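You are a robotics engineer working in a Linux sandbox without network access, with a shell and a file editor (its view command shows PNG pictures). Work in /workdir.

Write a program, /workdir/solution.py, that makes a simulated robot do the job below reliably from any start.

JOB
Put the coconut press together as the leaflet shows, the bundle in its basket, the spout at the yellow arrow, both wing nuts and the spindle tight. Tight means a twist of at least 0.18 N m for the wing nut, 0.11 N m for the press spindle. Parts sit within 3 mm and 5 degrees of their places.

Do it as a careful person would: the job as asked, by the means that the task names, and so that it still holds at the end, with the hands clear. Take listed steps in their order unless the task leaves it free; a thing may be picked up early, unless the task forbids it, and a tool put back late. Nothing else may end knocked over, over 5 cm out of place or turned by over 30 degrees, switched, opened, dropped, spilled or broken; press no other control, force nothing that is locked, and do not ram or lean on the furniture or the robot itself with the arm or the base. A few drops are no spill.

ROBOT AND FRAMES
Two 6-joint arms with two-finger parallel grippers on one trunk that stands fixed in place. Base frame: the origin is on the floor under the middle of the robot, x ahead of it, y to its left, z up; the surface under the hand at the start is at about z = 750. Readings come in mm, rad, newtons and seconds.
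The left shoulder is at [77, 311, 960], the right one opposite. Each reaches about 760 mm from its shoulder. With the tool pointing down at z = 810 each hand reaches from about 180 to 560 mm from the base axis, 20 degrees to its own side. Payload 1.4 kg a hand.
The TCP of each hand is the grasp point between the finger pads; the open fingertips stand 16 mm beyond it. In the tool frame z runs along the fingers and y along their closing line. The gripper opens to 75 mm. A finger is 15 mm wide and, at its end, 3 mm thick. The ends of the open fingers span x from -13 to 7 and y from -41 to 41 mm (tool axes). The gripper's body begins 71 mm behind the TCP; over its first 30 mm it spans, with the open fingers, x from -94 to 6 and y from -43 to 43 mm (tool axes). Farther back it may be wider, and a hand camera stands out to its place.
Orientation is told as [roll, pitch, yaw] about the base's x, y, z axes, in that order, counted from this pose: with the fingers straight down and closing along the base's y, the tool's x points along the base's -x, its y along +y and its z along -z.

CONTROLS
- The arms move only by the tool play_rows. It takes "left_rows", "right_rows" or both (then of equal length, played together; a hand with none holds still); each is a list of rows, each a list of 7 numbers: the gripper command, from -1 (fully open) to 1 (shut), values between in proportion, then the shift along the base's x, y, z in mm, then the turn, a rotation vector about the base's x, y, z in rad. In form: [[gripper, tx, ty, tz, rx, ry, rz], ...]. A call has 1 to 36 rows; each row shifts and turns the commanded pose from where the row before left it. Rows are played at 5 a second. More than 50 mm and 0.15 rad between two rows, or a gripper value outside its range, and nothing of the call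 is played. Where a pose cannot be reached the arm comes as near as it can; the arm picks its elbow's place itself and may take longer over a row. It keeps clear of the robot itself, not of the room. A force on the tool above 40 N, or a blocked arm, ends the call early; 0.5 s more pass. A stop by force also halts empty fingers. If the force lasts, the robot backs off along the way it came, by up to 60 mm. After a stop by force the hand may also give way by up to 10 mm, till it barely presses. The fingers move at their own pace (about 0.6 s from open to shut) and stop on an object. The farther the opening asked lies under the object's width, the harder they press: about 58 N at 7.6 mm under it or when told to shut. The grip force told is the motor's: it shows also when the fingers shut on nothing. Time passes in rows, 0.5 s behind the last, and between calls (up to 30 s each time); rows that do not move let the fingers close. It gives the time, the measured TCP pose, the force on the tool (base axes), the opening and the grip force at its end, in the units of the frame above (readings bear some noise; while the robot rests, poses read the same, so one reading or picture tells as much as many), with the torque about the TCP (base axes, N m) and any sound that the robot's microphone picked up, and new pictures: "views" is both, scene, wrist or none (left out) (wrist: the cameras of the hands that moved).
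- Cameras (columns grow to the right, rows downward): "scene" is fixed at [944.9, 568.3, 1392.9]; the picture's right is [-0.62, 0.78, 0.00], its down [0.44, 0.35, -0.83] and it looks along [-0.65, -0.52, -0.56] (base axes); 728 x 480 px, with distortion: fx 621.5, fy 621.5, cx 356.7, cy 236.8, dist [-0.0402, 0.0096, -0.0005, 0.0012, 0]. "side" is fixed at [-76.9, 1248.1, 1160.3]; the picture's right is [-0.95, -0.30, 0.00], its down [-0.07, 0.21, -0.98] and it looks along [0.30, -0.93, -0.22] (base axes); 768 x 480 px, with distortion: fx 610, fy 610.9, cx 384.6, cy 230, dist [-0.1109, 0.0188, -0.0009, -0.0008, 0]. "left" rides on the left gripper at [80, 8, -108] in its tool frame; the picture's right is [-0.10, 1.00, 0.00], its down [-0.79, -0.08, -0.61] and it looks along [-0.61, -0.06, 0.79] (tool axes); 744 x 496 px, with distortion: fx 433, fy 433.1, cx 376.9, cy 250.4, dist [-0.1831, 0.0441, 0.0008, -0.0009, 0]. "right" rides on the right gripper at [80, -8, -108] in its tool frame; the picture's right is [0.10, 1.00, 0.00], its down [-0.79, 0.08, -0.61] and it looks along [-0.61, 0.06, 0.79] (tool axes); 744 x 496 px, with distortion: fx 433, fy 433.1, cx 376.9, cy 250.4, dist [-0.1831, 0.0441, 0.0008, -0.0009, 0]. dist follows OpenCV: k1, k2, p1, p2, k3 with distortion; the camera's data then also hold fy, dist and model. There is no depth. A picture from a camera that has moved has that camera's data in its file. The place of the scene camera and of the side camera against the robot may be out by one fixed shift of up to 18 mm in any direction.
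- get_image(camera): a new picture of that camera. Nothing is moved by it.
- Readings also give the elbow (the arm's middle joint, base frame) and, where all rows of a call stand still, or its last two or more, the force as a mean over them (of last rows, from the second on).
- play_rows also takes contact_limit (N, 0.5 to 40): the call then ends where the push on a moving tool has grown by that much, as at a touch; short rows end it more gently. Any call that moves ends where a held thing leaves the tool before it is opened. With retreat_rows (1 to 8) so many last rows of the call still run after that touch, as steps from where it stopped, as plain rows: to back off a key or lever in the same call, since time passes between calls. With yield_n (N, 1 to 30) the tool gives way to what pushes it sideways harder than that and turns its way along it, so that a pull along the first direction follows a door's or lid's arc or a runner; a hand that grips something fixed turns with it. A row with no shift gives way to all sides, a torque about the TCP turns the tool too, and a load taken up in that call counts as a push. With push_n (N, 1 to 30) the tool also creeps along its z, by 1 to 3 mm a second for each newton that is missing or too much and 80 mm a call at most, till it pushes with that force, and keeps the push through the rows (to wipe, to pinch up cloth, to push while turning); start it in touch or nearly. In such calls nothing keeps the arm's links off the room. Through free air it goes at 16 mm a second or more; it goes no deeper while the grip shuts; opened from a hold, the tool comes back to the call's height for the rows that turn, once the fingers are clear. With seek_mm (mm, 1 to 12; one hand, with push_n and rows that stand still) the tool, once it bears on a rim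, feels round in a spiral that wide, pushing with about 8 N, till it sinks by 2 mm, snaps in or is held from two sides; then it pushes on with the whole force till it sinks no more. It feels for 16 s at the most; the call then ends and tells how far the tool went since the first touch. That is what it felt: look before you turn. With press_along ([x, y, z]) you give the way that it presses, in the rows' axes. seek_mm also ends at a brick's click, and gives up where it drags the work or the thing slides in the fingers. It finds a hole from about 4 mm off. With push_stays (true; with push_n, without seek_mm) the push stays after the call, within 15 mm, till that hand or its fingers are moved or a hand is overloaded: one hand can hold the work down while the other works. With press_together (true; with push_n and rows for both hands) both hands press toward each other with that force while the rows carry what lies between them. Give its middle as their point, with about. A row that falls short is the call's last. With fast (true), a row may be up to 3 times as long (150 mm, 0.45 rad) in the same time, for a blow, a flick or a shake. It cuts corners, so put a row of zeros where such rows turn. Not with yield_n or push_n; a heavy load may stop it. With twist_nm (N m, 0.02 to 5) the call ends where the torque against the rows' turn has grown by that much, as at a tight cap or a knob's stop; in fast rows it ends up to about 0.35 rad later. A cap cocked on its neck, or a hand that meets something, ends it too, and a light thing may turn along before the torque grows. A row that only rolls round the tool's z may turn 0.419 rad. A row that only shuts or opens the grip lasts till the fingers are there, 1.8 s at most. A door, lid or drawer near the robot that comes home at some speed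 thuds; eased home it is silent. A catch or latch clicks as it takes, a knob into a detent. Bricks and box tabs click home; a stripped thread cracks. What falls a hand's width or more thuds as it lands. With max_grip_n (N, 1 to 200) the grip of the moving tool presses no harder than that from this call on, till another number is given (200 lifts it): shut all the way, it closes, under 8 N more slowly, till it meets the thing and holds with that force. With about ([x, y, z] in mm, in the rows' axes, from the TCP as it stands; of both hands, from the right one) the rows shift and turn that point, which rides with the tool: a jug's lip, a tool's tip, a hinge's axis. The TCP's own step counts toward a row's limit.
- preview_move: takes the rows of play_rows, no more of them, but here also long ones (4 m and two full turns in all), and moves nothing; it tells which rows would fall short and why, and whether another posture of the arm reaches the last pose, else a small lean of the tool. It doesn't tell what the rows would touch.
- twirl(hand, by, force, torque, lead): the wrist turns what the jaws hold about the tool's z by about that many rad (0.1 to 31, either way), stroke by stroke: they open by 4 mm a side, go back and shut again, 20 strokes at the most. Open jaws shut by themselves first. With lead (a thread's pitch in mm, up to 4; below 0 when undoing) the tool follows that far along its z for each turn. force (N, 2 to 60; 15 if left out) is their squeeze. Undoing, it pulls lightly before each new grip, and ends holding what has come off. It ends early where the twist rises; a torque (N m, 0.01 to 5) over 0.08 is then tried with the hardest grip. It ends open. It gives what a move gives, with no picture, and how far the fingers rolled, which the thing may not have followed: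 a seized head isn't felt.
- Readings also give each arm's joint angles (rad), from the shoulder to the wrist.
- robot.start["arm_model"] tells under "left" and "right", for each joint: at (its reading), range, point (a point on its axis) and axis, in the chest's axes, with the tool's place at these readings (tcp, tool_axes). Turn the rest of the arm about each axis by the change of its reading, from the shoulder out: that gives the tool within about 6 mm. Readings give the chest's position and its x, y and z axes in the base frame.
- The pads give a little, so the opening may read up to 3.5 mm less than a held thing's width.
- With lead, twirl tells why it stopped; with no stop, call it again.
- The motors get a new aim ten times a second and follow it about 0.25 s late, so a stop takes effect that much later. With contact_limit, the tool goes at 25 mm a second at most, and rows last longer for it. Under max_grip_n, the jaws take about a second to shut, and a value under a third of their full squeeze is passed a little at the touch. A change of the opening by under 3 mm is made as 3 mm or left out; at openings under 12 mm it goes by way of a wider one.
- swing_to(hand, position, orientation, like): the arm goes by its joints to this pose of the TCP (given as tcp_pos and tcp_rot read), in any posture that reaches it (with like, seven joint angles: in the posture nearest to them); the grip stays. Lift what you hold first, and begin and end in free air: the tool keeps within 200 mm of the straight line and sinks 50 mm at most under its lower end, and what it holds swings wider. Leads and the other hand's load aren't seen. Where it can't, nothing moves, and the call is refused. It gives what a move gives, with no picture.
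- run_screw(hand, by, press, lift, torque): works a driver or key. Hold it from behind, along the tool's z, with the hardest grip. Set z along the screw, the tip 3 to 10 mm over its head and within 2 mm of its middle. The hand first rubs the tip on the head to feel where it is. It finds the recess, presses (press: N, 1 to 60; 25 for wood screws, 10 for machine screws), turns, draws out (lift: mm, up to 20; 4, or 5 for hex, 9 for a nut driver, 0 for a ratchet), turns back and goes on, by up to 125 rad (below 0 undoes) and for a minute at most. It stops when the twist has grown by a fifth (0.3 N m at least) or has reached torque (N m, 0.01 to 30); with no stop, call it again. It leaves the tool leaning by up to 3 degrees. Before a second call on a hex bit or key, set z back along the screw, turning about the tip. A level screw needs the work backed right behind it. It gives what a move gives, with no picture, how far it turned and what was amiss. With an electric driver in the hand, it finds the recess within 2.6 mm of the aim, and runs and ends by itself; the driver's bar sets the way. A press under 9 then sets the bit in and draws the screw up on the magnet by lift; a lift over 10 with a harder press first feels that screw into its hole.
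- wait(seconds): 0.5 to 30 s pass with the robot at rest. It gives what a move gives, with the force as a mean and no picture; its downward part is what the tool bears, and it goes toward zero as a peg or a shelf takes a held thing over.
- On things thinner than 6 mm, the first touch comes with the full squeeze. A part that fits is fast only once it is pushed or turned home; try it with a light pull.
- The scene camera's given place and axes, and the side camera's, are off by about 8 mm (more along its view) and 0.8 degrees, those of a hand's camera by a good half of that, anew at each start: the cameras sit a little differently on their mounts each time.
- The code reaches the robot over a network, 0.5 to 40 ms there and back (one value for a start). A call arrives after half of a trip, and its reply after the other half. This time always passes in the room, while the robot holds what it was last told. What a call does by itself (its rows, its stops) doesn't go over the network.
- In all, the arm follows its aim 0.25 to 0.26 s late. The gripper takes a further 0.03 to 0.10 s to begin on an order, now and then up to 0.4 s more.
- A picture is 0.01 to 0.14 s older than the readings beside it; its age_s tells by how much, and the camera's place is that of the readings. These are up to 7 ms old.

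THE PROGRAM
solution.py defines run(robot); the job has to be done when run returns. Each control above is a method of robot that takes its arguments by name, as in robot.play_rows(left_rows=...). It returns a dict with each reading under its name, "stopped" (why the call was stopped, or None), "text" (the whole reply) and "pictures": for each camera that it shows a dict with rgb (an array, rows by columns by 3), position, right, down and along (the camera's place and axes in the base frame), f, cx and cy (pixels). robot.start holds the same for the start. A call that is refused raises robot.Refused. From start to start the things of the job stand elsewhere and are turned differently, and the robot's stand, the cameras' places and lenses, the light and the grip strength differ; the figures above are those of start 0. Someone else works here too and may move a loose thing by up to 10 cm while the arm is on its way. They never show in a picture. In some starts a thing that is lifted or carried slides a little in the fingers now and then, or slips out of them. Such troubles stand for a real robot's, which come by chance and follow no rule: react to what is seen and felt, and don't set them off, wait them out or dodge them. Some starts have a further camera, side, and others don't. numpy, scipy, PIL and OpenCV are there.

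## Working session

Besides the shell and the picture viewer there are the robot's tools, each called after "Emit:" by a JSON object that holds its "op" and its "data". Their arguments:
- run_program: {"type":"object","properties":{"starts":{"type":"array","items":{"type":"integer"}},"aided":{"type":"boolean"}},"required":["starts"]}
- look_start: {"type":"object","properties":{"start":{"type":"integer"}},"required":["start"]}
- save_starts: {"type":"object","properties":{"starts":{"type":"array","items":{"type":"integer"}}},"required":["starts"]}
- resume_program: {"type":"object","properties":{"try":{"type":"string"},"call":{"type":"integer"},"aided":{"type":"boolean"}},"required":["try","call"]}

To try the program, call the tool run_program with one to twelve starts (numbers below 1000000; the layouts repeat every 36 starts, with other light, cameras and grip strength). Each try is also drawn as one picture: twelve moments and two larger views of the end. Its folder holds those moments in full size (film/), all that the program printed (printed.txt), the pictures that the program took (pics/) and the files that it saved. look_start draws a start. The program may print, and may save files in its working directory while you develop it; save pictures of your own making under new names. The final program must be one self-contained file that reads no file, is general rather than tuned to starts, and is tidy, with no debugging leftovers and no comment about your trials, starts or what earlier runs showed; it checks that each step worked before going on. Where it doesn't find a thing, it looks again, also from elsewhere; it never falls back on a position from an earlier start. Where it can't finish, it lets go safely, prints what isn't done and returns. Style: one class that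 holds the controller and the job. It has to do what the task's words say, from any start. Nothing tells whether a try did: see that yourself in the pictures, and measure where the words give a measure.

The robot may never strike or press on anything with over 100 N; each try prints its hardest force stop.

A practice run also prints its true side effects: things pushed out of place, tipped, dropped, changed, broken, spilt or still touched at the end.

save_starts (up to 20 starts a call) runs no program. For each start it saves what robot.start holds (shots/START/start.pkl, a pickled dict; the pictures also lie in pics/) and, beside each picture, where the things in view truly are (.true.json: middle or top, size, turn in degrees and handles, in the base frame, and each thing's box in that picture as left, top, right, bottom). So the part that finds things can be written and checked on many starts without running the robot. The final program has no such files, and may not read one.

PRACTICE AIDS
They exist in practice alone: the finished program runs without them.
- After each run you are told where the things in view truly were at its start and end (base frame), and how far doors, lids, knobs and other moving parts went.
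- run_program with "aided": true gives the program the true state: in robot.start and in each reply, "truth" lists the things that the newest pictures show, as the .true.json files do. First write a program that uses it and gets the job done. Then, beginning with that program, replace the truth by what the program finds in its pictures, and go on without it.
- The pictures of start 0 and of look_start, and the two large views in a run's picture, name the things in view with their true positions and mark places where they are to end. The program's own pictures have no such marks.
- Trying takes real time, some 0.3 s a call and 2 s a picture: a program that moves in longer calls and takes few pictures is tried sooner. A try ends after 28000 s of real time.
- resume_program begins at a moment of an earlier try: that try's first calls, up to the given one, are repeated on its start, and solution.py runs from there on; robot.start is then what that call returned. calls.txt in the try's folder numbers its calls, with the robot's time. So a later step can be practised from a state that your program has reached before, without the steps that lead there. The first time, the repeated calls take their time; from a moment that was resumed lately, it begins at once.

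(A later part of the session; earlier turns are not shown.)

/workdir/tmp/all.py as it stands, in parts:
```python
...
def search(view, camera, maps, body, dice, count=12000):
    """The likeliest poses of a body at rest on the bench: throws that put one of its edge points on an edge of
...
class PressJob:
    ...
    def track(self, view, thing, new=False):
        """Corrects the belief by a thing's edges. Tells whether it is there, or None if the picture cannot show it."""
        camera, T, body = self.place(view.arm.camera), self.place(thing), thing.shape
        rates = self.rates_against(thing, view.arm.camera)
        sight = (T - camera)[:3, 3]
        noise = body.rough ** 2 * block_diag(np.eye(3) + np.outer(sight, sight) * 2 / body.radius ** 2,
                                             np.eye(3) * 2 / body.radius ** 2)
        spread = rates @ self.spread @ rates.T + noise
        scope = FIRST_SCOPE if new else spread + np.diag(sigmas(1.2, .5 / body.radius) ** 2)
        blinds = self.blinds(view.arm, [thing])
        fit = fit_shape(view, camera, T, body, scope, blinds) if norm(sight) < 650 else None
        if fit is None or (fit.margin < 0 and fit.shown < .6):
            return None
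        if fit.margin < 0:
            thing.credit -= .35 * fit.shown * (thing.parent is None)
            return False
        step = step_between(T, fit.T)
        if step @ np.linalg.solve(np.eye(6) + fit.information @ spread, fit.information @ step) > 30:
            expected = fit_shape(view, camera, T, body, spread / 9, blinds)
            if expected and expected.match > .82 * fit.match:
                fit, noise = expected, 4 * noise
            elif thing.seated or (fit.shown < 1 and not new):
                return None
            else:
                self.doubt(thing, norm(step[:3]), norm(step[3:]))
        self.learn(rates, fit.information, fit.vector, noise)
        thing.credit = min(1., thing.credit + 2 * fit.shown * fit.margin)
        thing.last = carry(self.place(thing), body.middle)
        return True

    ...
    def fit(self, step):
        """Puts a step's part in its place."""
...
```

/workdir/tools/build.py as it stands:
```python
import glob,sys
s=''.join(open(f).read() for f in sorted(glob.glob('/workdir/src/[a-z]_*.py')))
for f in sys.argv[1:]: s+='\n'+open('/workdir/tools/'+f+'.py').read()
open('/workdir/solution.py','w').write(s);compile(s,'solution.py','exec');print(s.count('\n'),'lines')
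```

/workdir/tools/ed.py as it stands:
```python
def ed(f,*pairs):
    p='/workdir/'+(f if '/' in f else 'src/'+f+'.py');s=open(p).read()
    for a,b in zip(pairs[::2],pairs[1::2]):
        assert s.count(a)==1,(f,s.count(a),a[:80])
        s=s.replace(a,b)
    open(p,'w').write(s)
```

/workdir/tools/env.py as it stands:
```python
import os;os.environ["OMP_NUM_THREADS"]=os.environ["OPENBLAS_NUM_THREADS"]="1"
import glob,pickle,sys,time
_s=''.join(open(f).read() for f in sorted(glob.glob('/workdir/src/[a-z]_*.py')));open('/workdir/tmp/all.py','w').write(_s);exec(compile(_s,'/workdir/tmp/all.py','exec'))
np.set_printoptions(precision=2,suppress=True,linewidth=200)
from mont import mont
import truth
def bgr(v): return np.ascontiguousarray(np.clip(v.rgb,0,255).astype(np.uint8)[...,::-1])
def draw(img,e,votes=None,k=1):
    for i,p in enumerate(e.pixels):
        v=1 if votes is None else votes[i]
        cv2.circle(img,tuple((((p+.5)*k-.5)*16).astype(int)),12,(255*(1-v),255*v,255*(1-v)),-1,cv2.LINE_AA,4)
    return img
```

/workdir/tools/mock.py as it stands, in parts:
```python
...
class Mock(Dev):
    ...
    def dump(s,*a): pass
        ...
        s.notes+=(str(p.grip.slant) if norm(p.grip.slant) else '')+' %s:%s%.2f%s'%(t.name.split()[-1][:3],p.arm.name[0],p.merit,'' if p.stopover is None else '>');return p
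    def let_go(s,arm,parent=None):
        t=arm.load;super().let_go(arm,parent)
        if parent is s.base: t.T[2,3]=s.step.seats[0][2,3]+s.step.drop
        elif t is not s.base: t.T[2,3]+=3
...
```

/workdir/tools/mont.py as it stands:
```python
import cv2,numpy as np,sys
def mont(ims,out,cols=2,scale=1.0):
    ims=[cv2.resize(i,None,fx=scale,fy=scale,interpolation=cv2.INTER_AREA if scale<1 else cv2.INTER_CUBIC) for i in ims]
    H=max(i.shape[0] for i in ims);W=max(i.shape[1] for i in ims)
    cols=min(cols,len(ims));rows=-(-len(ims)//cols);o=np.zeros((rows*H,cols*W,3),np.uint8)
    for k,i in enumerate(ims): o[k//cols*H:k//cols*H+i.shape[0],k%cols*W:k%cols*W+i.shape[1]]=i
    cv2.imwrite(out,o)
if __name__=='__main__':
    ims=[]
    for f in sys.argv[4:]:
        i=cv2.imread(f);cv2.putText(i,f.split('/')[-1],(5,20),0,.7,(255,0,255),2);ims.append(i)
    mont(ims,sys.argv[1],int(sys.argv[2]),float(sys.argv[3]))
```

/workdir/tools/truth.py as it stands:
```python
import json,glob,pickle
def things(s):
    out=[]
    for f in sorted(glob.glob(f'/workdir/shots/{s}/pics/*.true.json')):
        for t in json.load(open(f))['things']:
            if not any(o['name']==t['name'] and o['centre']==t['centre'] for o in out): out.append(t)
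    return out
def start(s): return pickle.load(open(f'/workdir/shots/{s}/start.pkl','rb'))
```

```bash
cd /workdir/tools; (WD=w0 timeout 550 python3 mock.py 16 2>&1 | tail -8 | cut -c1-250); grep "plan_grip\|=====\|screw \|no free" ../tmp/w0/log.txt | cut -c1-150 | head -40; echo 'def main(j): j.survey()' > surv.py; python3 build.py dev surv
```

```text
    ~~~~~~~~~~~^^^^^^^^^^^^^^^^^
  File "<string>", line 57, in g
  File "/workdir/tmp/all.py", line 1716, in set_in
    self.let_go(arm, self.base, resting=not step.drop)
    ~~~~~~~~~~~^^^^^^^^^^^^^^^^^^^^^^^^^^^^^^^^^^^^^^^
TypeError: Mock.let_go() got an unexpected keyword argument 'resting'

16 t37 cpu2 pics11  pan:r0.24 []
  99    0.0 ===== pan
 100    7.4 plan_grip pan => right m0.24 tcp[15. 60. 24.] z[ 0.17  0.2  -0.97] x[-0.82  0.57 -0.02] stopNone cpu0.4
2014 lines
```

Emit:
{"op": "run_program", "data": {"starts": [124,16], "aided": true}}

```text
start 124: the program ran to its end; ended at 215 s after 90 calls; force stops 0; side effects: none; picture: runs/038_start124/film.png
truly, at the start (base frame, mm): press base middle [402.0, -311.0, 830.0], turned 141.0 degrees; spouted drip pan middle [629.0, -136.0, 770.0], turned 155.0 degrees; punched press basket middle [455.0, -59.0, 795.0], turned -117.0 degrees; grated coconut bundle middle [576.0, 146.0, 781.0], turned 6.0 degrees; pressing plate middle [726.0, 28.0, 782.0], turned -38.0 degrees; spacer tube middle [312.0, -469.0, 815.0], turned -133.0 degrees; spacer tube middle [271.0, -512.0, 815.0], turned -133.0 degrees; cross beam middle [120.0, -608.0, 767.0], turned -42.0 degrees; wing nut middle [202.0, -505.0, 770.0], turned -84.0 degrees; wing nut middle [14.0, -476.0, 770.0], turned -71.0 degrees; press spindle middle [202.0, -578.0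, 799.0], turned -43.0 degrees; coconut press parts board middle [188.0, -468.0, 769.0], turned -133.0 degrees; coconut press leaflet middle [562.0, -548.0, 883.0], turned -141.0 degrees
truly, at the end (base frame, mm): press base middle [402.0, -311.0, 830.0], turned 141.0 degrees; spouted drip pan middle [629.0, -136.0, 770.0], turned 155.0 degrees; punched press basket middle [455.0, -59.0, 795.0], turned -117.0 degrees; grated coconut bundle middle [576.0, 146.0, 781.0], turned 6.0 degrees; pressing plate middle [726.0, 28.0, 782.0], turned -38.0 degrees; spacer tube middle [312.0, -469.0, 815.0], turned -133.0 degrees; spacer tube middle [271.0, -512.0, 815.0], turned -133.0 degrees; cross beam middle [120.0, -608.0, 767.0], turned -42.0 degrees; wing nut middle [202.0, -505.0, 770.0], turned -84.0 degrees; press spindle middle [202.0, -578.0, 799.0], turned -43.0 degrees; coconut press parts board middle [188.0, -468.0, 769.0], turned -133.0 degrees; coconut press leaflet middle [851.0, -444.0, 883.0], turned -116.0 degrees
rvey()
                 ~~~~~~~~^^
  File "solution.py", line 1982, in g
    t0=time.process_time();r=f(s,*a,**k);say(name,*[x.name for x in a if hasattr(x,'name')],'=>',show(s,r,*a),'cpu%.1f'%(time.process_time()-t0));return r
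                             ~^^^^^^^^^^
  File "solution.py", line 1425, in survey
    self.inspect(thing)
    ~~~~~~~~~~~~^^^^^^^
  File "solution.py", line 1440, in inspect
    self.find(thing)
    ~~~~~~~~~^^^^^^^
  File "solution.py", line 1403, in find
    raise RuntimeError(f'the {thing.name} is nowhere to be seen')
RuntimeError: the bundle is nowhere to be seen

start 16: the program ran to its end; ended at 181 s after 74 calls; force stops 0; side effects: none; picture: runs/038_start16/film.png
truly, at the start (base frame, mm): press base middle [402.0, -311.0, 830.0], turned 141.0 degrees; spouted drip pan middle [629.0, -136.0, 770.0], turned 155.0 degrees; punched press basket middle [455.0, -59.0, 795.0], turned -117.0 degrees; grated coconut bundle middle [576.0, 146.0, 781.0], turned 6.0 degrees; pressing plate middle [726.0, 28.0, 782.0], turned -38.0 degrees; spacer tube middle [312.0, -469.0, 815.0], turned -133.0 degrees; spacer tube middle [271.0, -512.0, 815.0], turned -133.0 degrees; cross beam middle [120.0, -608.0, 767.0], turned -42.0 degrees; wing nut middle [202.0, -505.0, 770.0], turned -84.0 degrees; press spindle middle [202.0, -578.0, 799.0], turned -43.0 degrees; coconut press parts board middle [188.0, -468.0, 769.0], turned -133.0 degrees; coconut press leaflet middle [562.0, -548.0, 883.0], turned -141.0 degrees
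truly, at the end (base frame, mm): press base middle [402.0, -311.0, 830.0], turned 141.0 degrees; spouted drip pan middle [629.0, -136.0, 770.0], turned 155.0 degrees; punched press basket middle [455.0, -59.0, 795.0], turned -117.0 degrees; grated coconut bundle middle [576.0, 146.0, 781.0], turned 6.0 degrees; pressing plate middle [726.0, 28.0, 782.0], turned -38.0 degrees; spacer tube middle [312.0, -469.0, 815.0], turned -133.0 degrees; spacer tube middle [271.0, -512.0, 815.0], turned -133.0 degrees; cross beam middle [120.0, -608.0, 767.0], turned -42.0 degrees; wing nut middle [202.0, -505.0, 770.0], turned -84.0 degrees; wing nut middle [14.0, -476.0, 770.0], turned -71.0 degrees; press spindle middle [202.0, -578.0, 799.0], turned -43.0 degrees; coconut press parts board middle [188.0, -468.0, 769.0], turned -133.0 degrees
rvey()
                 ~~~~~~~~^^
  File "solution.py", line 1982, in g
    t0=time.process_time();r=f(s,*a,**k);say(name,*[x.name for x in a if hasattr(x,'name')],'=>',show(s,r,*a),'cpu%.1f'%(time.process_time()-t0));return r
                             ~^^^^^^^^^^
  File "solution.py", line 1425, in survey
    self.inspect(thing)
    ~~~~~~~~~~~~^^^^^^^
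  File "solution.py", line 1440, in inspect
    self.find(thing)
    ~~~~~~~~~^^^^^^^
  File "solution.py", line 1403, in find
    raise RuntimeError(f'the {thing.name} is nowhere to be seen')
RuntimeError: the bundle is nowhere to be seen
```

```bash
cd /workdir/runs; for d in 038_*; do echo $d; grep "NEW" $d/log.txt | awk '{$2="";print}' | sed 's/\[[^]]*\] ->//' | cut -c1-110 | head -18; done
```

```text
038_start124
28  NEW r base True m0.78 w373 t0.62  [ 403.1 -314.6 750. ] y137.4 l0.0
28  NEW r first board True m0.64 w251 t0.00  [609.8 -60.8 750. ] y134.8 l0.0
28  NEW l first board True m0.97 w103 t0.00  [701.4 106.5 750. ] y134.6 l0.0
28  NEW r first board True m0.77 w167 t0.00  [611.1 -59.3 750. ] y134.7 l0.0
28  NEW l first board True m0.98 w104 t0.00  [670.4 105.1 750. ] y-135.6 l0.0
28  NEW l first board True m0.65 w186 t0.00  [670.4 101.1 750. ] y-135.1 l0.0
28  NEW r first board True m0.94 w155 t0.00  [ 188.2 -470.3 750. ] y-43.7 l0.0
28  NEW r second board True m0.40 w191 t0.00  [ 541. -622.7 750. ] y-146.1 l0.1
28  NEW r pan True m0.71 w299 t0.41  [ 631.7 -145.7 750.1] y158.3 l4.5
28  NEW r first tube True m0.91 w56 t0.00  [ 312. -473. 753.2] y-57.5 l0.5
28  NEW r basket True m0.70 w304 t0.00  [456.3 -54.9 759.2] y-91.3 l2.4
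28  NEW l plate True m0.71 w119 t0.00  [726.2 32.9 757.7] y129.7 l8.5
28  NEW r second tube True m0.90 w47 t0.00  [ 271.7 -516. 755.5] y-138.0 l1.1
28  NEW r first nut True m0.71 w40 t0.53  [ 202.6 -505.7 756.4] y-84.1 l2.1
28  NEW r bundle True m0.71 w134 t0.74  [583.5 149.8 755.2] y57.1 l13.4
28  NEW r socket True m0.53 w30 t0.00  [ 427.4 -595.2 758. ] y-158.2 l0.0
28  NEW r beam True m0.64 w97 t0.41  [ 124. -607.3 755.3] y-42.2 l15.0
38  NEW r second nut True m0.49 w80 t0.49  [ 421.4 -567.3 749.9] y38.8 l3.2
038_start16
28  NEW r base True m0.74 w381 t0.67  [ 403.7 -316.9 750. ] y137.3 l0.0
28  NEW r first board True m0.94 w129 t0.00  [ 187.8 -469.5 750. ] y-43.6 l0.0
28  NEW r second board True m0.65 w248 t0.00  [611.3 -63.9 750. ] y134.6 l0.0
28  NEW r second board True m0.71 w199 t0.00  [611.8 -63.6 750. ] y-45.4 l0.0
28  NEW l second board True m0.71 w126 t0.00  [656.1 117.8 750. ] y44.3 l0.0
28  NEW r second board True m0.65 w247 t0.00  [613. -61.5 750. ] y-45.5 l0.0
28  NEW r second board True m0.38 w180 t0.00  [ 531.6 -651.6 750. ] y-56.8 l0.1
28  NEW r first tube True m0.91 w60 t0.00  [ 313.1 -471.7 751.9] y-177.4 l0.7
28  NEW r basket True m0.71 w302 t0.00  [460.8 -55.2 759.4] y153.7 l2.7
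28  NEW r pan True m0.69 w300 t0.24  [ 634.5 -150.4 752.1] y160.6 l3.9
28  NEW r second tube True m0.96 w40 t0.00  [ 312.5 -478.5 754. ] y77.5 l3.4
28  NEW r plate True m0.69 w117 t0.00  [734.4 20.5 755.7] y143.2 l8.7
28  NEW r first nut True m0.75 w38 t0.56  [ 201.5 -508.6 756.1] y94.9 l2.7
28  NEW r bundle True m0.56 w134 t0.36  [588.8 141.6 755.6] y-151.1 l13.2
28  NEW r socket True m0.54 w28 t0.00  [ 424.3 -600.9 758. ] y97.6 l0.0
30  NEW r second nut True m0.79 w60 t0.61  [ 13.9 -481.8 757.4] y109.3 l0.7
38  NEW r beam True m0.67 w158 t0.53  [ 119.2 -609.4 758.2] y-42.4 l15.6
38  NEW r second board True m0.90 w69 t0.00  [ 579.2 -669.4 750. ] y-145.5 l0.0
```

```bash
cd /workdir/tools; grep -n "let_go" mock.py | cut -c1-200; sed -i 's/def let_go(s,arm,parent=None)/def let_go(s,arm,parent=None,**k)/; s/def let_go(s,arm,\*a)/def let_go(s,arm,*a,**k)/' mock.py; (WD=w0 timeout 550 python3 mock.py 16 2>&1 | tail -3 | cut -c1-600); grep "no free" ../tmp/w0/log.txt | wc -l; grep "board" ../runs/038_start16/log.txt | awk '$1==28{$1=$2="";print}' | cut -c1-120 | head -9
```

```text
28:    def let_go(s,arm,parent=None):
29:        t=arm.load;super().let_go(arm,parent)
AttributeError: 'types.SimpleNamespace' object has no attribute 'dx'

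16 t292 cpu51 pics87  pan:r0.24 bas:r0.97 bun:l0.26> bun:r0.40 pla:r0.68 tub:r0.90 tub:r0.90 []
0
  NEW r first board True m0.94 w129 t0.00 [-1.2 -2.3 -2.1 0.0 -0.3 0.9] -> [ 187.8 -469.5 750. ] y-43.6 l0.0
  see r first board True m0.80 w117 t0.00 [-1.3 -2.1 -0.7 -0.2 0.3 -0.2] -> [ 187.2 -470.5 750. ] y-43.7 l0.0
  see r first board True m0.93 w150 t0.00 [0.0 -2.8 -3.9 0.3 0.7 -0.1] -> [ 187.9 -471. 750. ] y-43.7 l0.0
  see r first board True m0.95 w52 t0.00 [-1.5 0.4 -1.5 0.2 -0.2 -0.1] -> [ 187.5 -471. 750. ] y-43.7 l0.0
  NEW r second board True m0.65 w248 t0.00 [-4.5 -2.2 -1.5 -0.1 0.2 0.7] -> [611.3 -63.9 750. ] y134.6 l0.0
  see l second board False m0.08 w91 t0.00 [-5.7 8.7 -0.1 0.0 0.1 1.9] -> [611.3 -63.9 750. ] y134.6 l0.0
  see l second board False m0.10 w172 t0.00 [0.5 3.4 -6.9 0.6 0.8 1.3] -> [611.3 -63.9 750. ] y134.6 l0.0
  NEW r second board True m0.71 w199 t0.00 [-0.1 -1.4 -0.9 -0.1 0.3 -0.1] -> [611.8 -63.6 750. ] y-45.4 l0.0
  see l second board False m0.08 w91 t0.00 [-6.3 8.6 -0.1 -0.0 0.4 1.7] -> [611.8 -63.6 750. ] y-45.4 l0.0
```

```bash
cd /workdir/tools; cat mock.py | cut -c1-240 | head -60; tail -22 ../tmp/w0/log.txt | grep -v "miss\|File\|~~\|^   " | cut -c1-160 | tail -5; grep "scan" ../runs/038_start16/log.txt | head -12 | awk '{printf "%s:%s ",$1,$4}'
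```

```text
from replay import *
class Ideal:
    class Refused(Exception): pass
    def __init__(s,k): s.start=truth.start(k%36);s.T={h:told_tool(s.start,h) for h in('left','right')};s.o={h:75 for h in s.T};s.t=0;s.width=0
    def play_rows(s,fast=False,**k):
        for h in s.T:
            for r in k.get(h+'_rows',[]):
                r=np.array(r);assert norm(r[1:4])<=50*(1+2*fast) and norm(r[4:])<=.15*(1+2*fast),r
                s.T[h]=nudged(s.T[h],r[1:]);s.o[h]=(1-r[0])*37.5 or s.width;s.t+=.2
        s.t+=.5;o=dict(t=s.t,text='',stopped=None)
        for h,T in s.T.items(): o.update({h+'_tcp_pos':T[:3,3],h+'_tcp_rot':Rotation.from_matrix(T[:3,:3]@DOWN).as_euler('xyz'),h+'_grip_width':s.o[h],h+'_ft_force':[0,0,0],h+'_wrist_torque':[0,0,.5]})
        return o
class Mock(Dev):
    def picture(s,arm): s.robot.r.t+=.3;s.pics+=1;return Record(arm=arm)
    def track(s,*a,**k): return True
    def find_heading(s,*a): pass
    def check_load(s,arm): s.picture(arm)
    def lose(s,t): raise RuntimeError('lost '+t.name)
    def survey(s): pass
    def dump(s,*a): pass
    def take(s,arm,t,g): s.robot.r.width=g.width;return super().take(arm,t,g)
    def regrip(s,arm,t,g): s.robot.r.width=g.width;s.strokes[-1]+=1;return super().regrip(arm,t,g)
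    def do_step(s,st): s.step=st;s.strokes+=[0]*(st.torque>0);super().do_step(st)
    def plan_grip(s,t,*a):
        p=super().plan_grip(t,*a)
        if p is None: return p
        s.notes+=(str(p.grip.slant) if norm(p.grip.slant) else '')+' %s:%s%.2f%s'%(t.name.split()[-1][:3],p.arm.name[0],p.merit,'' if p.stopover is None else '>');return p
    def let_go(s,arm,parent=None,**k):
        t=arm.load;super().let_go(arm,parent)
        if parent is s.base: t.T[2,3]=s.step.seats[0][2,3]+s.step.drop
        elif t is not s.base: t.T[2,3]+=3
    def drive(s,arm,*a,**k):
        r=super().drive(arm,*a,**k)
        return 'torque' if 'twist_nm' in k and s.things[s.step.name].T[2,3]<s.step.tight else r
import env;env.FRICTION*=0.01
if __name__=='__main__':
  for s in map(int,sys.argv[1:]):
    r=Ideal(s);j=J[0]=Mock(Spy(r));j.load('/workdir/tmp/belief%d.pkl'%s);j.notes='';j.strokes=[];j.pics=0;say('START',s);t0=time.time()
    for a in j.arms: r.T[a.name]=a.told;a.aim=a.q.copy();a.grip=75.
    j.read(r.play_rows())
    try: j.run()
    except Exception: print(traceback.format_exc()[-700:])
    print(s,'t%.0f cpu%.0f pics%d'%(r.t,time.time()-t0,j.pics),j.notes,j.strokes,flush=True)
 200  282.6 ===== beam
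 201  288.7 TEXT play_rows 
 201  288.7 travel l [ 301.  414. 1054.]  err [-0.0 0.0 0.1 0.0 -0.0 0.0] cpu0.7
 202  291.8 TEXT play_rows 
 202  291.8 travel r [ 501. -252.  936.]  err [-0.2 -0.0 -1.1 -0.1 0.1 -0.1] cpu0.1
4:left 6:left 8:left 10:left 12:left 14:left 17:right 19:right 21:right 23:right 25:right 27:right 
```

```bash
cd /workdir; python3 - <<'E'
import cv2,numpy as np
ims=[cv2.resize(cv2.imread('runs/038_start16/v%04d.jpg'%n),None,fx=.5,fy=.5,interpolation=cv2.INTER_AREA) for n in (8,10,12,14,25,27)]
cv2.imwrite('tmp/a.png',np.vstack([np.hstack(ims[:3]),np.hstack(ims[3:])]))
E
```

```text
(no output)
```

View /workdir/tmp/a.png

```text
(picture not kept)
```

```bash
cd /workdir/runs; for d in 038_start16 038_start124; do echo $d; awk '$1==28{$1=$2="";print}' $d/log.txt | grep " l " | cut -c1-120 | head -5; done; ls ../tools; grep -ln "belief%d" ../tools/*.py; cat ../tools/sv.py | cut -c1-220 | head -30
```

```text
038_start16
  see l base True m0.63 w26 t0.00 [-10.7 9.2 -8.5 0.4 2.4 1.4] -> [ 402.6 -315.1 750. ] y138.1 l0.0
  see l second board False m0.08 w91 t0.00 [-5.7 8.7 -0.1 0.0 0.1 1.9] -> [611.3 -63.9 750. ] y134.6 l0.0
  see l second board False m0.10 w172 t0.00 [0.5 3.4 -6.9 0.6 0.8 1.3] -> [611.3 -63.9 750. ] y134.6 l0.0
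  see l second board False m0.08 w91 t0.00 [-6.3 8.6 -0.1 -0.0 0.4 1.7] -> [611.8 -63.6 750. ] y-45.4 l0.0
  see l second board False m0.10 w172 t0.00 [0.0 3.2 -6.9 0.6 0.8 1.3] -> [611.8 -63.6 750. ] y-45.4 l0.0
038_start124
  see l base True m0.63 w24 t0.00 [-9.0 9.1 -7.5 0.5 2.5 2.6] -> [ 401.6 -312.2 750. ] y139.0 l0.0
  see l first board False m0.08 w86 t0.00 [-0.1 -1.1 -1.2 0.1 -0.1 0.0] -> [609.8 -60.8 750. ] y134.8 l0.0
  see l first board False m0.16 w169 t0.00 [3.7 -2.5 -6.7 1.0 0.0 0.2] -> [609.8 -60.8 750. ] y134.8 l0.0
  NEW l first board True m0.97 w103 t0.00 [0.7 1.0 2.7 1.6 -0.3 0.3] -> [701.4 106.5 750. ] y134.6 l0.0
  see l first board True m0.52 w221 t0.00 [-2.9 -3.0 3.5 -0.2 0.2 0.1] -> [698.7 103.2 750. ] y134.5 l0.0
G.pkl
V.pkl
V5.pkl
aid.py
ba.pkl
ba.py
basefit.py
bc.py
bc2.py
bc3.py
build.py
bund.py
bv.py
col.py
col2.py
crop
crops.py
dec.py
dev.py
drop.py
e1.py
e10.py
e11.py
e12.py
e13.py
e2.py
e3.py
e4.py
e5.py
e6.py
e7.py
e8.py
e9.py
ed.py
env.py
fing.py
fs.py
fs2.py
full.py
kin.py
kinfit.py
lg
lib0.py
mock.py
models.py
mont.py
mount.pkl
mt.py
rep.py
replay.py
rs
rt.py
sc
si
slips
stands.py
surv.py
sv.py
t.py
t2.py
t3.py
truth.py
vw
../tools/crops.py
../tools/mock.py
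../tools/rep.py
../tools/sv.py
../tools/t.py
from replay import *
def report(s,j):
    o=''
    for t in j.things.values():
        if t.credit<=0: o+=' | %s MISSING'%t.name;continue
        if t.name=='socket':
            tb=sorted([np.array(x['centre']) for x in truth.things(s%36) if x['name']=='spacer tube'],key=lambda c:-c[1]);d,y=(norm((tb[1]+(tb[1]-tb[0])*95/60-t.T[:3,3])[:2]),0) if len(tb)>1 else (0,0)
        else: d,y=nearest(s,t.name,j.place(t),t.shape)
        if d>10 or abs(y)>6 or t.credit<.9: o+=' | %s d%.0f y%.0f c%.1f'%(t.name,d,y,t.credit)
    return o
if __name__=='__main__':
  for d in sys.argv[1:]:
    s=int(d.split('start')[1]);j=J[0]=Dev(Fake(s));j.dump=lambda *a:0;S=[];say('START',s);t0=time.time()
    for n,arm in frames(d,j):
        if n>=28: break
        NOW[0]=n;S+=j.scan(arm)
    t1=time.time();boards=[t for t in j.things.values() if t.shape is TRAY];j.identify(S,[j.base]+boards,.6)
    right, left = sorted((j.place(board)[:3, 3] for board in boards), key=lambda point: point[1])
    j.bench=pose((left + right) / 2, turn(turn_onto(Y, unit(left - right)) * Z));j.bounds=[(j.bench,SURROUNDINGS)]
    j.identify(S,j.things.values(),.58);print(s,'%.0f+%.0fs'%(t1-t0,time.time()-t1),report(s,j),flush=True)
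    if os.environ.get("SAVE"): del j.dump;Dev.dump(j,'/workdir/tmp/belief%d'%s)
```

```bash
cd /workdir/tools; cat > /tmp/p2.py <<'E'
from ed import ed
ed('h_look',"""        if fit is None or (fit.margin < 0 and fit.shown < .6):
""","""        vague = np.trace(scope[:3, :3]) > 300
        if fit is None or (fit.margin < 0 and fit.shown < .6) or (vague and fit.shown < 1):
""")
E
PYTHONPATH=. python3 /tmp/p2.py; python3 build.py dev full
```

```text
2015 lines
```

Emit:
{"op": "run_program", "data": {"starts": [124,16], "aided": true}}

```text
start 124: the program ran to its end; ended at 211 s after 79 calls; force stops 0; side effects: none; picture: runs/039_start124/film.png
truly, at the start (base frame, mm): press base middle [402.0, -311.0, 830.0], turned 141.0 degrees; spouted drip pan middle [629.0, -136.0, 770.0], turned 155.0 degrees; punched press basket middle [455.0, -59.0, 795.0], turned -117.0 degrees; grated coconut bundle middle [576.0, 146.0, 781.0], turned 6.0 degrees; pressing plate middle [726.0, 28.0, 782.0], turned -38.0 degrees; spacer tube middle [312.0, -469.0, 815.0], turned -133.0 degrees; spacer tube middle [271.0, -512.0, 815.0], turned -133.0 degrees; cross beam middle [120.0, -608.0, 767.0], turned -42.0 degrees; wing nut middle [202.0, -505.0, 770.0], turned -84.0 degrees; wing nut middle [14.0, -476.0, 770.0], turned -71.0 degrees; press spindle middle [202.0, -578.0, 799.0], turned -43.0 degrees; coconut press parts board middle [188.0, -468.0, 769.0], turned -133.0 degrees; coconut press leaflet middle [562.0, -548.0, 883.0], turned -141.0 degrees
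truly, at the end (base frame, mm): press base middle [402.0, -311.0, 830.0], turned 141.0 degrees; spouted drip pan middle [629.0, -136.0, 770.0], turned 155.0 degrees; punched press basket middle [455.0, -59.0, 795.0], turned -117.0 degrees; grated coconut bundle middle [576.0, 146.0, 781.0], turned 6.0 degrees; pressing plate middle [726.0, 28.0, 782.0], turned -38.0 degrees; spacer tube middle [312.0, -469.0, 815.0], turned -133.0 degrees; spacer tube middle [271.0, -512.0, 815.0], turned -133.0 degrees; cross beam middle [120.0, -608.0, 767.0], turned -42.0 degrees; wing nut middle [202.0, -505.0, 770.0], turned -84.0 degrees; press spindle middle [202.0, -578.0, 799.0], turned -43.0 degrees; coconut press parts board middle [188.0, -468.0, 769.0], turned -133.0 degrees
Stopped because the first board is nowhere to be seen.
Not done: pan, basket, bundle, plate, first tube, second tube, beam, first nut, second nut, spindle.

start 16: the program ran to its end; ended at 203 s after 76 calls; force stops 0; side effects: none; picture: runs/039_start16/film.png
truly, at the start (base frame, mm): press base middle [402.0, -311.0, 830.0], turned 141.0 degrees; spouted drip pan middle [629.0, -136.0, 770.0], turned 155.0 degrees; punched press basket middle [455.0, -59.0, 795.0], turned -117.0 degrees; grated coconut bundle middle [576.0, 146.0, 781.0], turned 6.0 degrees; pressing plate middle [726.0, 28.0, 782.0], turned -38.0 degrees; spacer tube middle [312.0, -469.0, 815.0], turned -133.0 degrees; spacer tube middle [271.0, -512.0, 815.0], turned -133.0 degrees; cross beam middle [120.0, -608.0, 767.0], turned -42.0 degrees; wing nut middle [202.0, -505.0, 770.0], turned -84.0 degrees; press spindle middle [202.0, -578.0, 799.0], turned -43.0 degrees; coconut press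 parts board middle [188.0, -468.0, 769.0], turned -133.0 degrees; coconut press leaflet middle [562.0, -548.0, 883.0], turned -141.0 degrees
truly, at the end (base frame, mm): press base middle [402.0, -311.0, 830.0], turned 141.0 degrees; spouted drip pan middle [629.0, -136.0, 770.0], turned 155.0 degrees; punched press basket middle [455.0, -59.0, 795.0], turned -117.0 degrees; grated coconut bundle middle [576.0, 146.0, 781.0], turned 6.0 degrees; pressing plate middle [726.0, 28.0, 782.0], turned -38.0 degrees; spacer tube middle [312.0, -469.0, 815.0], turned -133.0 degrees; spacer tube middle [271.0, -512.0, 815.0], turned -133.0 degrees; cross beam middle [120.0, -608.0, 767.0], turned -42.0 degrees; wing nut middle [202.0, -505.0, 770.0], turned -84.0 degrees; press spindle middle [202.0, -578.0, 799.0], turned -43.0 degrees; coconut press parts board middle [188.0, -468.0, 769.0], turned -133.0 degrees
Stopped because the bundle is nowhere to be seen.
Not done: pan, basket, bundle, plate, first tube, second tube, beam, first nut, second nut, spindle.
```

```bash
cd /workdir/runs; for d in 039_*; do echo $d; grep "NEW\|=====\|plan_grip\|lose\|TEXT" $d/log.txt | awk '$1>28{$2="";print}' | sed 's/\[[^]]*\] ->//; s/ x\[[^]]*\]//' | cut -c1-120 | head -24; done
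```

```text
039_start124
30  lose first board => [([188.0, -468.0, 769.0], 0)] cpu0.0
42  NEW r second nut True m0.46 w72 t0.59  [ 449.7 -650.8 758.7] y48.2 l5.5
42  NEW r second nut False m0.47 w71 t0.53  [ 457. -651.4 756. ] y43.5 l0.0
42  NEW r second nut True m0.45 w84 t0.56  [ 429.1 -670.6 747.6] y43.7 l4.8
44  NEW r second nut True m0.41 w74 t0.44  [ 394.9 -583.4 761.4] y35.5 l7.1
44  NEW r second nut True m0.48 w74 t0.55  [ 414.4 -560.6 750.1] y-141.7 l6.6
52  NEW r spindle True m0.71 w118 t0.85  [ 192.8 -576.4 758.6] y136.4 l1.5
58  NEW r second nut True m0.83 w82 t0.69  [ 4.8 -470.3 758.9] y109.2 l1.3
039_start16
30  NEW r second nut True m0.68 w97 t0.53  [ 16. -488.4 759.8] y-71.0 l1.2
34  NEW r spindle True m0.70 w81 t0.82  [ 206.6 -595.7 760.2] y-43.5 l2.7
40  NEW r beam True m0.69 w152 t0.56  [ 124. -615.8 759.6] y137.0 l15.5
49  TEXT play_rows stopped in row 22 (right hand): the arm was blocked (hand on something outside); the commanded pose i
59  NEW r second board True m0.42 w201 t0.00  [ 697.2 -683.9 750. ] y-103.0 l0.0
59  NEW r socket True m0.51 w36 t0.00  [ 591. -769.8 758. ] y-99.7 l0.0
65  NEW r socket True m0.41 w48 t0.00  [ 589.7 -768.5 758. ] y-98.1 l0.0
65  NEW r socket True m0.38 w56 t0.00  [ 581.3 -776.3 758. ] y71.5 l0.0
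```

```bash
cd /workdir/runs; for d in 039_*; do echo $d; awk '$1==28||$1==30{$2="";print}' $d/log.txt | grep "base\|board" | cut -c1-116 | head -16; done
```

```text
039_start124
28  NEW r base True m0.77 w374 t0.62 [-0.8 1.3 6.7 0.9 -2.8 0.2] -> [ 402.7 -314.8 750. ] y137.2 l0.0
28  see l base None m0.54 w22 t0.00 [-8.2 8.7 -7.3 0.4 2.8 2.3] -> [ 402.7 -314.8 750. ] y137.2 l0.0
28  see r base True m0.77 w329 t0.65 [8.2 -8.6 0.6 -0.5 -0.5 0.1] -> [ 400.7 -310.8 750. ] y140.4 l0.0
28  see r base True m0.81 w258 t0.00 [-0.3 1.8 0.5 0.1 0.1 0.1] -> [ 400.6 -310.3 750. ] y140.4 l0.0
28  see r base True m0.76 w328 t0.68 [0.6 0.7 0.4 0.1 -0.1 -0.1] -> [ 400.7 -310.4 750. ] y140.3 l0.0
28  see r base True m0.79 w234 t0.55 [-1.9 -0.1 0.4 0.1 0.4 -0.0] -> [ 400.9 -310.8 750. ] y140.3 l0.0
28  see r base True m0.53 w77 t0.06 [0.1 -1.2 -1.0 -0.0 0.0 0.1] -> [ 401.1 -310.9 750. ] y140.3 l0.0
28  NEW r first board True m0.64 w251 t0.00 [-6.9 -3.9 -2.8 -0.0 0.1 1.6] -> [610.5 -62. 750. ] y134.6 l0.0
28  see l first board False m0.46 w111 t0.00 [-28.3 39.9 -53.1 4.8 3.1 1.2] -> [610.5 -62. 750. ] y134.6 l0.0
28  see l first board False m0.33 w176 t0.00 [-42.6 29.0 -61.6 3.4 7.1 -0.3] -> [610.5 -62. 750. ] y134.6 l0.0
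28  NEW l first board True m0.97 w107 t0.00 [-0.1 -0.1 -0.8 -0.4 1.4 -0.4] -> [671.4 105.4 750. ] y-135.5 l0.0
28  see l first board True m0.93 w27 t0.00 [-0.9 0.9 -1.8 0.3 0.1 0.1] -> [672.9 105.8 750. ] y-135.1 l0.0
28  see l first board True m0.53 w213 t0.00 [-0.9 -3.0 1.6 -0.3 0.2 -0.1] -> [671.1 105.5 750. ] y-135.1 l0.0
28  see l first board False m0.26 w243 t0.00 [0.3 -3.5 -1.2 0.3 0.2 0.2] -> [671.1 105.5 750. ] y-135.1 l0.0
28  see l first board False m0.20 w117 t0.00 [2.0 -5.8 -2.5 0.0 -0.1 -0.0] -> [671.1 105.5 750. ] y-135.1 l0.0
28  see r first board False m0.06 w60 t0.00 [12.1 3.3 0.7 -0.1 -0.0 0.2] -> [671.1 105.5 750. ] y-135.1 l0.0
039_start16
28  NEW r base True m0.74 w381 t0.72 [-1.6 1.0 6.1 1.0 -2.8 0.3] -> [ 403.5 -317.3 750. ] y137.3 l0.0
28  see l base None m0.54 w24 t0.00 [-10.1 9.3 -8.5 0.5 2.5 1.6] -> [ 403.5 -317.3 750. ] y137.3 l0.0
28  see r base True m0.73 w325 t0.57 [7.4 -7.5 0.5 -0.5 -0.4 -0.0] -> [ 401.6 -315.2 750. ] y140.2 l0.0
28  see r base True m0.76 w240 t0.00 [0.7 1.2 0.6 0.1 -0.1 -0.2] -> [ 401.4 -314.8 750. ] y140.2 l0.0
28  see r base True m0.73 w332 t0.67 [-1.0 1.1 0.5 0.2 0.1 0.1] -> [ 401.1 -314.6 750. ] y140.4 l0.0
28  see r base True m0.75 w226 t0.62 [-1.0 0.0 -0.8 0.1 0.3 0.0] -> [ 401.4 -314.9 750. ] y140.4 l0.0
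28  see r base True m0.49 w41 t0.00 [0.0 -1.0 0.9 -0.0 -0.0 -0.1] -> [ 401.6 -314.7 750. ] y140.4 l0.0
28  NEW r first board True m0.93 w152 t0.00 [0.8 -5.7 -5.2 0.4 0.8 1.3] -> [ 189.1 -473.3 750. ] y-43.7 l0.0
28  see r first board True m0.82 w116 t0.00 [-1.8 0.2 -1.7 -0.1 0.3 0.1] -> [ 188.3 -473.1 750. ] y-43.6 l0.0
28  see r first board True m0.92 w130 t0.00 [-1.4 0.5 -1.8 0.0 -0.3 0.1] -> [ 187.8 -472.7 750. ] y-43.6 l0.0
28  see r first board True m0.93 w56 t0.00 [-1.3 0.7 -1.6 0.4 -0.1 -0.1] -> [ 187.5 -472.6 750. ] y-43.6 l0.0
28  NEW r second board True m0.78 w160 t0.00 [-5.3 2.7 -5.2 1.3 0.2 1.1] -> [612.7 -65.2 750. ] y-45.1 l0.0
28  see l second board False m0.42 w97 t0.00 [-53.8 19.1 -57.3 3.5 4.9 0.1] -> [612.7 -65.2 750. ] y-45.1 l0.0
28  see l second board False m0.22 w186 t0.00 [-24.1 51.1 -75.0 7.1 4.8 0.7] -> [612.7 -65.2 750. ] y-45.1 l0.0
28  NEW r second board True m0.65 w246 t0.00 [-6.3 -4.1 -1.4 -0.0 0.3 2.1] -> [610.7 -64.1 750. ] y134.7 l0.0
28  see l second board False m0.43 w97 t0.00 [-52.4 18.1 -54.9 3.3 4.7 0.3] -> [610.7 -64.1 750. ] y134.7 l0.0
```

```bash
cd /workdir/tools; cat > tint.py <<'E'
from env import *
import glob,os,pickle
np.set_printoptions(precision=2,suppress=True,linewidth=200)
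D={}
for d in sorted(glob.glob('/workdir/runs/03[1347]_start*'))+['/workdir/runs/039_start16']:
    for h in('left','right'):
        fs=sorted(glob.glob(d+'/pics/*%s*.png'%h),key=lambda f:int(os.path.basename(f).split('_')[0]))[1:13]
        D[d.split('/')[-1],h]=[cv2.GaussianBlur(cv2.imread(f)[...,::-1].astype(np.float32),(0,0),.7)[::8,::8].reshape(-1,3)+1 for f in fs]
pickle.dump(D,open('/workdir/tmp/tint.pkl','wb'))
def old(c):
    r,g,b=c[c.sum(1)>=np.percentile(c.sum(1),85)].T;return np.median(r/g),np.median(b/g)
M={k:np.array([old(c) for c in v]) for k,v in D.items() if v}
print(len(M),'r/g',np.percentile([np.median(m[:6,0]) for m in M.values()],[0,5,25,50,75,90,95,100]),'b/g',np.percentile([np.median(m[:6,1]) for m in M.values()],[0,2,5,25,50,100]))
for k,m in M.items():
    if np.median(m[:6,0])>1.13: print(k,m[:7,0],m[:7,1])
E
timeout 500 python3 tint.py | head -14
```

```text
98 r/g [0.87 0.98 1.01 1.03 1.05 1.07 1.08 1.2 ] b/g [0.7  0.87 0.89 0.93 0.95 1.03]
('037_start124', 'left') [1.22 1.24 1.22 1.17 0.99 0.99] [0.6  0.57 0.61 0.8  0.98 0.98]
('039_start16', 'left') [1.24 1.31 1.28 1.04 1.02 1.02] [0.73 0.53 0.65 0.95 0.97 0.97]
```

```bash
cd /workdir/tools; cp ../tmp/src_037/h_look.py ../src/h_look.py; cat > /tmp/p3.py <<'E'
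from ed import ed
ed('b_edges','''colour gradients; what is lightest is taken to be white."""''','''colour gradients; whitish things set the colour balance."""''',
"red, green, _ = colours","red, green, blue = colours",
"""    arm.tints.append(np.median(red / green))
    rgb[..., 0] *= 1.025 / np.median(arm.tints)
""","""    if np.median(blue / green) > .78:
        arm.tints.append(np.median(red / green) / 1.025)
    rgb[..., 0] /= np.median(arm.tints or [1.])
""")
E
PYTHONPATH=. python3 /tmp/p3.py; python3 build.py dev full; awk 'length>120' ../src/*.py | wc -l
```

```text
2015 lines
0
```

Emit:
{"op": "run_program", "data": {"starts": [124,16], "aided": true}}

```text
start 124: the program ran to its end; ended at 1344 s after 715 calls; force stops 0; side effects: none; picture: runs/040_start124/film.png
truly, at the start (base frame, mm): press base middle [402.0, -311.0, 830.0], turned 141.0 degrees; spouted drip pan middle [629.0, -136.0, 770.0], turned 155.0 degrees; punched press basket middle [455.0, -59.0, 795.0], turned -117.0 degrees; grated coconut bundle middle [576.0, 146.0, 781.0], turned 6.0 degrees; pressing plate middle [726.0, 28.0, 782.0], turned -38.0 degrees; spacer tube middle [312.0, -469.0, 815.0], turned -133.0 degrees; spacer tube middle [271.0, -512.0, 815.0], turned -133.0 degrees; cross beam middle [120.0, -608.0, 767.0], turned -42.0 degrees; wing nut middle [202.0, -505.0, 770.0], turned -84.0 degrees; wing nut middle [14.0, -476.0, 770.0], turned -71.0 degrees; press spindle middle [202.0, -578.0, 799.0], turned -43.0 degrees; coconut press parts board middle [188.0, -468.0, 769.0], turned -133.0 degrees; coconut press leaflet middle [562.0, -548.0, 883.0], turned -141.0 degrees
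truly, at the end (base frame, mm): press base middle [402.0, -311.0, 830.0], turned 141.0 degrees; spouted drip pan middle [410.0, -302.0, 777.0], turned 140.0 degrees; punched press basket middle [402.0, -311.0, 806.0], turned 23.0 degrees; grated coconut bundle middle [401.0, -312.0, 800.0], turned -96.0 degrees; pressing plate middle [402.0, -311.0, 851.0], turned 114.0 degrees; spacer tube middle [337.0, -257.0, 822.0], turned -143.0 degrees; spacer tube middle [468.0, -365.0, 822.0], turned -146.0 degrees; cross beam middle [402.0, -312.0, 891.0], turned -40.0 degrees; wing nut middle [336.0, -257.0, 909.0], turned 149.0 degrees; wing nut middle [468.0, -365.0, 909.0], turned 90.0 degrees; press spindle middle [402.0, -312.0, 919.0], turned -9.0 degrees; coconut press parts board middle [188.0, -468.0, 769.0], turned -133.0 degrees; coconut press leaflet middle [562.0, -548.0, 883.0], turned -141.0 degrees
The press is together and tight.

start 16: the program ran to its end; ended at 1339 s after 744 calls; force stops 0; side effects: none; picture: runs/040_start16/film.png
truly, at the start (base frame, mm): press base middle [402.0, -311.0, 830.0], turned 141.0 degrees; spouted drip pan middle [629.0, -136.0, 770.0], turned 155.0 degrees; punched press basket middle [455.0, -59.0, 795.0], turned -117.0 degrees; grated coconut bundle middle [576.0, 146.0, 781.0], turned 6.0 degrees; pressing plate middle [726.0, 28.0, 782.0], turned -38.0 degrees; spacer tube middle [312.0, -469.0, 815.0], turned -133.0 degrees; spacer tube middle [271.0, -512.0, 815.0], turned -133.0 degrees; cross beam middle [120.0, -608.0, 767.0], turned -42.0 degrees; wing nut middle [202.0, -505.0, 770.0], turned -84.0 degrees; press spindle middle [202.0, -578.0, 799.0], turned -43.0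 degrees; coconut press parts board middle [188.0, -468.0, 769.0], turned -133.0 degrees; coconut press leaflet middle [562.0, -548.0, 883.0], turned -141.0 degrees
truly, at the end (base frame, mm): press base middle [402.0, -311.0, 830.0], turned 141.0 degrees; spouted drip pan middle [409.0, -302.0, 777.0], turned 141.0 degrees; punched press basket middle [401.0, -312.0, 806.0], turned -60.0 degrees; grated coconut bundle middle [401.0, -310.0, 800.0], turned 133.0 degrees; pressing plate middle [402.0, -311.0, 851.0], turned -95.0 degrees; spacer tube middle [337.0, -257.0, 822.0], turned -144.0 degrees; spacer tube middle [468.0, -365.0, 822.0], turned -154.0 degrees; cross beam middle [402.0, -312.0, 891.0], turned -39.0 degrees; wing nut middle [336.0, -257.0, 909.0], turned 154.0 degrees; wing nut middle [468.0, -365.0, 909.0], turned 89.0 degrees; press spindle middle [402.0, -312.0, 919.0], turned 50.0 degrees; coconut press parts board middle [188.0, -468.0, 769.0], turned -133.0 degrees; coconut press leaflet middle [562.0, -548.0, 883.0], turned -141.0 degrees
The press is together and tight.
```

```bash
cd /workdir/runs; for d in 040_*; do echo $d; grep "NEW\|plan_grip\|lose\|TEXT" $d/log.txt | grep -v "torque" | awk '$1>28{$2="";print}' | sed 's/\[[^]]*\] ->//; s/ x\[[^]]*\]//; s/ tcp\[[^]]*\]//' | cut -c1-110 | head -22; done
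```

```text
040_start124
34  NEW r spindle True m0.71 w91 t0.78  [ 202.2 -583.4 759.3] y-41.8 l3.9
42  NEW r second nut True m0.77 w68 t0.70  [ 10.1 -477.9 758.4] y108.9 l0.3
46  plan_grip pan => right m0.38 z[ 0.17 0.19 -0.97] stopNone cpu0.5
79  plan_grip basket => right m0.97 z[ 0.14 -0.14 -0.98] stopNone cpu1.7
112  plan_grip bundle => left m0.27 z[ 0.26 0.24 -0.94] stop[491. -13. 758.] cpu19.2
129  plan_grip bundle => right m0.39 z[-0.04 0.39 -0.92] stopNone cpu4.7
164  plan_grip plate => [ 0.3 0. -0.25]left m0.06 z[ 0.81 -0.29 -0.52] stop[524. -73. 758.] cpu9.9
173  plan_grip plate => [ 0.3 0. -0.25]left m0.03 z[ 0.81 -0.3 -0.51] stop[553. -63. 758.] cpu9.9
182  plan_grip plate => [ 0.3 0. -0.25]left m0.02 z[ 0.81 -0.3 -0.51] stop[541. -74. 758.] cpu10.1
200  plan_grip plate => right m0.97 z[ 0.14 -0.15 -0.98] stopNone cpu2.1
235  plan_grip first tube => right m0.90 z[ 0.27 0.29 -0.92] stopNone cpu4.3
270  plan_grip second tube => right m0.90 z[ 0.34 0.22 -0.92] stopNone cpu2.8
306  plan_grip beam => right m0.76 z[ 0.32 0.04 -0.95] stopNone cpu0.1
336  plan_grip first nut => right m0.54 z[-0.42 -0.02 -0.91] stopNone cpu0.1
464  plan_grip second nut => right m0.58 z[-0.19 0.55 -0.81] stopNone cpu0.1
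577  plan_grip spindle => right m0.89 z[ 0.15 -0.21 -0.97] stopNone cpu0.2
040_start16
34  NEW r spindle True m0.70 w82 t0.80  [ 196.2 -584.7 760.9] y135.8 l2.5
38  NEW r second nut True m0.73 w58 t0.62  [ 7.1 -478.1 756.3] y-70.7 l0.2
38  NEW r beam True m0.76 w108 t0.61  [ 116.1 -610.1 757. ] y136.9 l14.9
44  plan_grip pan => right m0.18 z[ 0.15 0.2 -0.97] stopNone cpu0.4
75  plan_grip basket => right m0.97 z[ 0.16 0.12 -0.98] stopNone cpu1.8
114  plan_grip bundle => left m0.25 z[ 0.41 0.16 -0.9 ] stop[482. -29. 758.] cpu19.9
132  plan_grip bundle => right m0.53 z[ 0.18 0.09 -0.98] stopNone cpu5.3
164  plan_grip plate => [ 0.3 0. -0.25]left m0.07 z[ 0.78 -0.38 -0.5 ] stop[591. -12. 758.] cpu9.9
182  plan_grip plate => right m0.78 z[ 0.38 0.44 -0.81] stopNone cpu0.7
217  plan_grip first tube => right m0.90 z[ 0.28 0.28 -0.92] stopNone cpu4.9
251  plan_grip second tube => right m0.90 z[ 0.32 0.24 -0.92] stopNone cpu3.1
292  plan_grip beam => right m0.76 z[ 0.33 0.04 -0.94] stopNone cpu0.1
344  plan_grip first nut => right m0.54 z[-0.41 -0.03 -0.91] stopNone cpu0.1
383  TEXT play_rows stopped in row 4 (right hand): the held thing left the tool; the commanded pose is now the
486  plan_grip second nut => right m0.53 z[-0.16 0.42 -0.89] stopNone cpu0.1
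627  plan_grip spindle => right m0.89 z[ 0.21 -0.37 -0.91] stopNone cpu0.2
```

```bash
cd /workdir/runs; python3 - <<'E'
import glob,re,numpy as np
new=[];see=[]
for f in glob.glob('03[1356]_*/log.txt')+glob.glob('040_*/log.txt'):
    for l in open(f):
        m=re.search(r'(NEW|see) . \w+ board (True|False) m(\S+) w(\d+)',l)
        if m and int(m[4])>=50: (new if m[1]=='NEW' else see).append(float(m[3]))
print(len(new),sorted(new)[:10]);print(len(see),np.percentile(see,[.5,1,2,5,10,50]))
E
```

```text
81 [0.37, 0.41, 0.42, 0.43, 0.48, 0.52, 0.53, 0.54, 0.55, 0.56]
2005 [0.28 0.35 0.47 0.6  0.69 0.92]
```

```bash
cd /workdir/tools; python3 build.py; cd ..; awk 'length>120' solution.py | wc -l; mkdir -p tmp/src_041; cp src/*.py tmp/src_041/; cp solution.py tmp/solution_041.py; md5sum solution.py
```

```text
1925 lines
0
ada7b95797eb4f9dbcfd427c7cb49f11  solution.py
```

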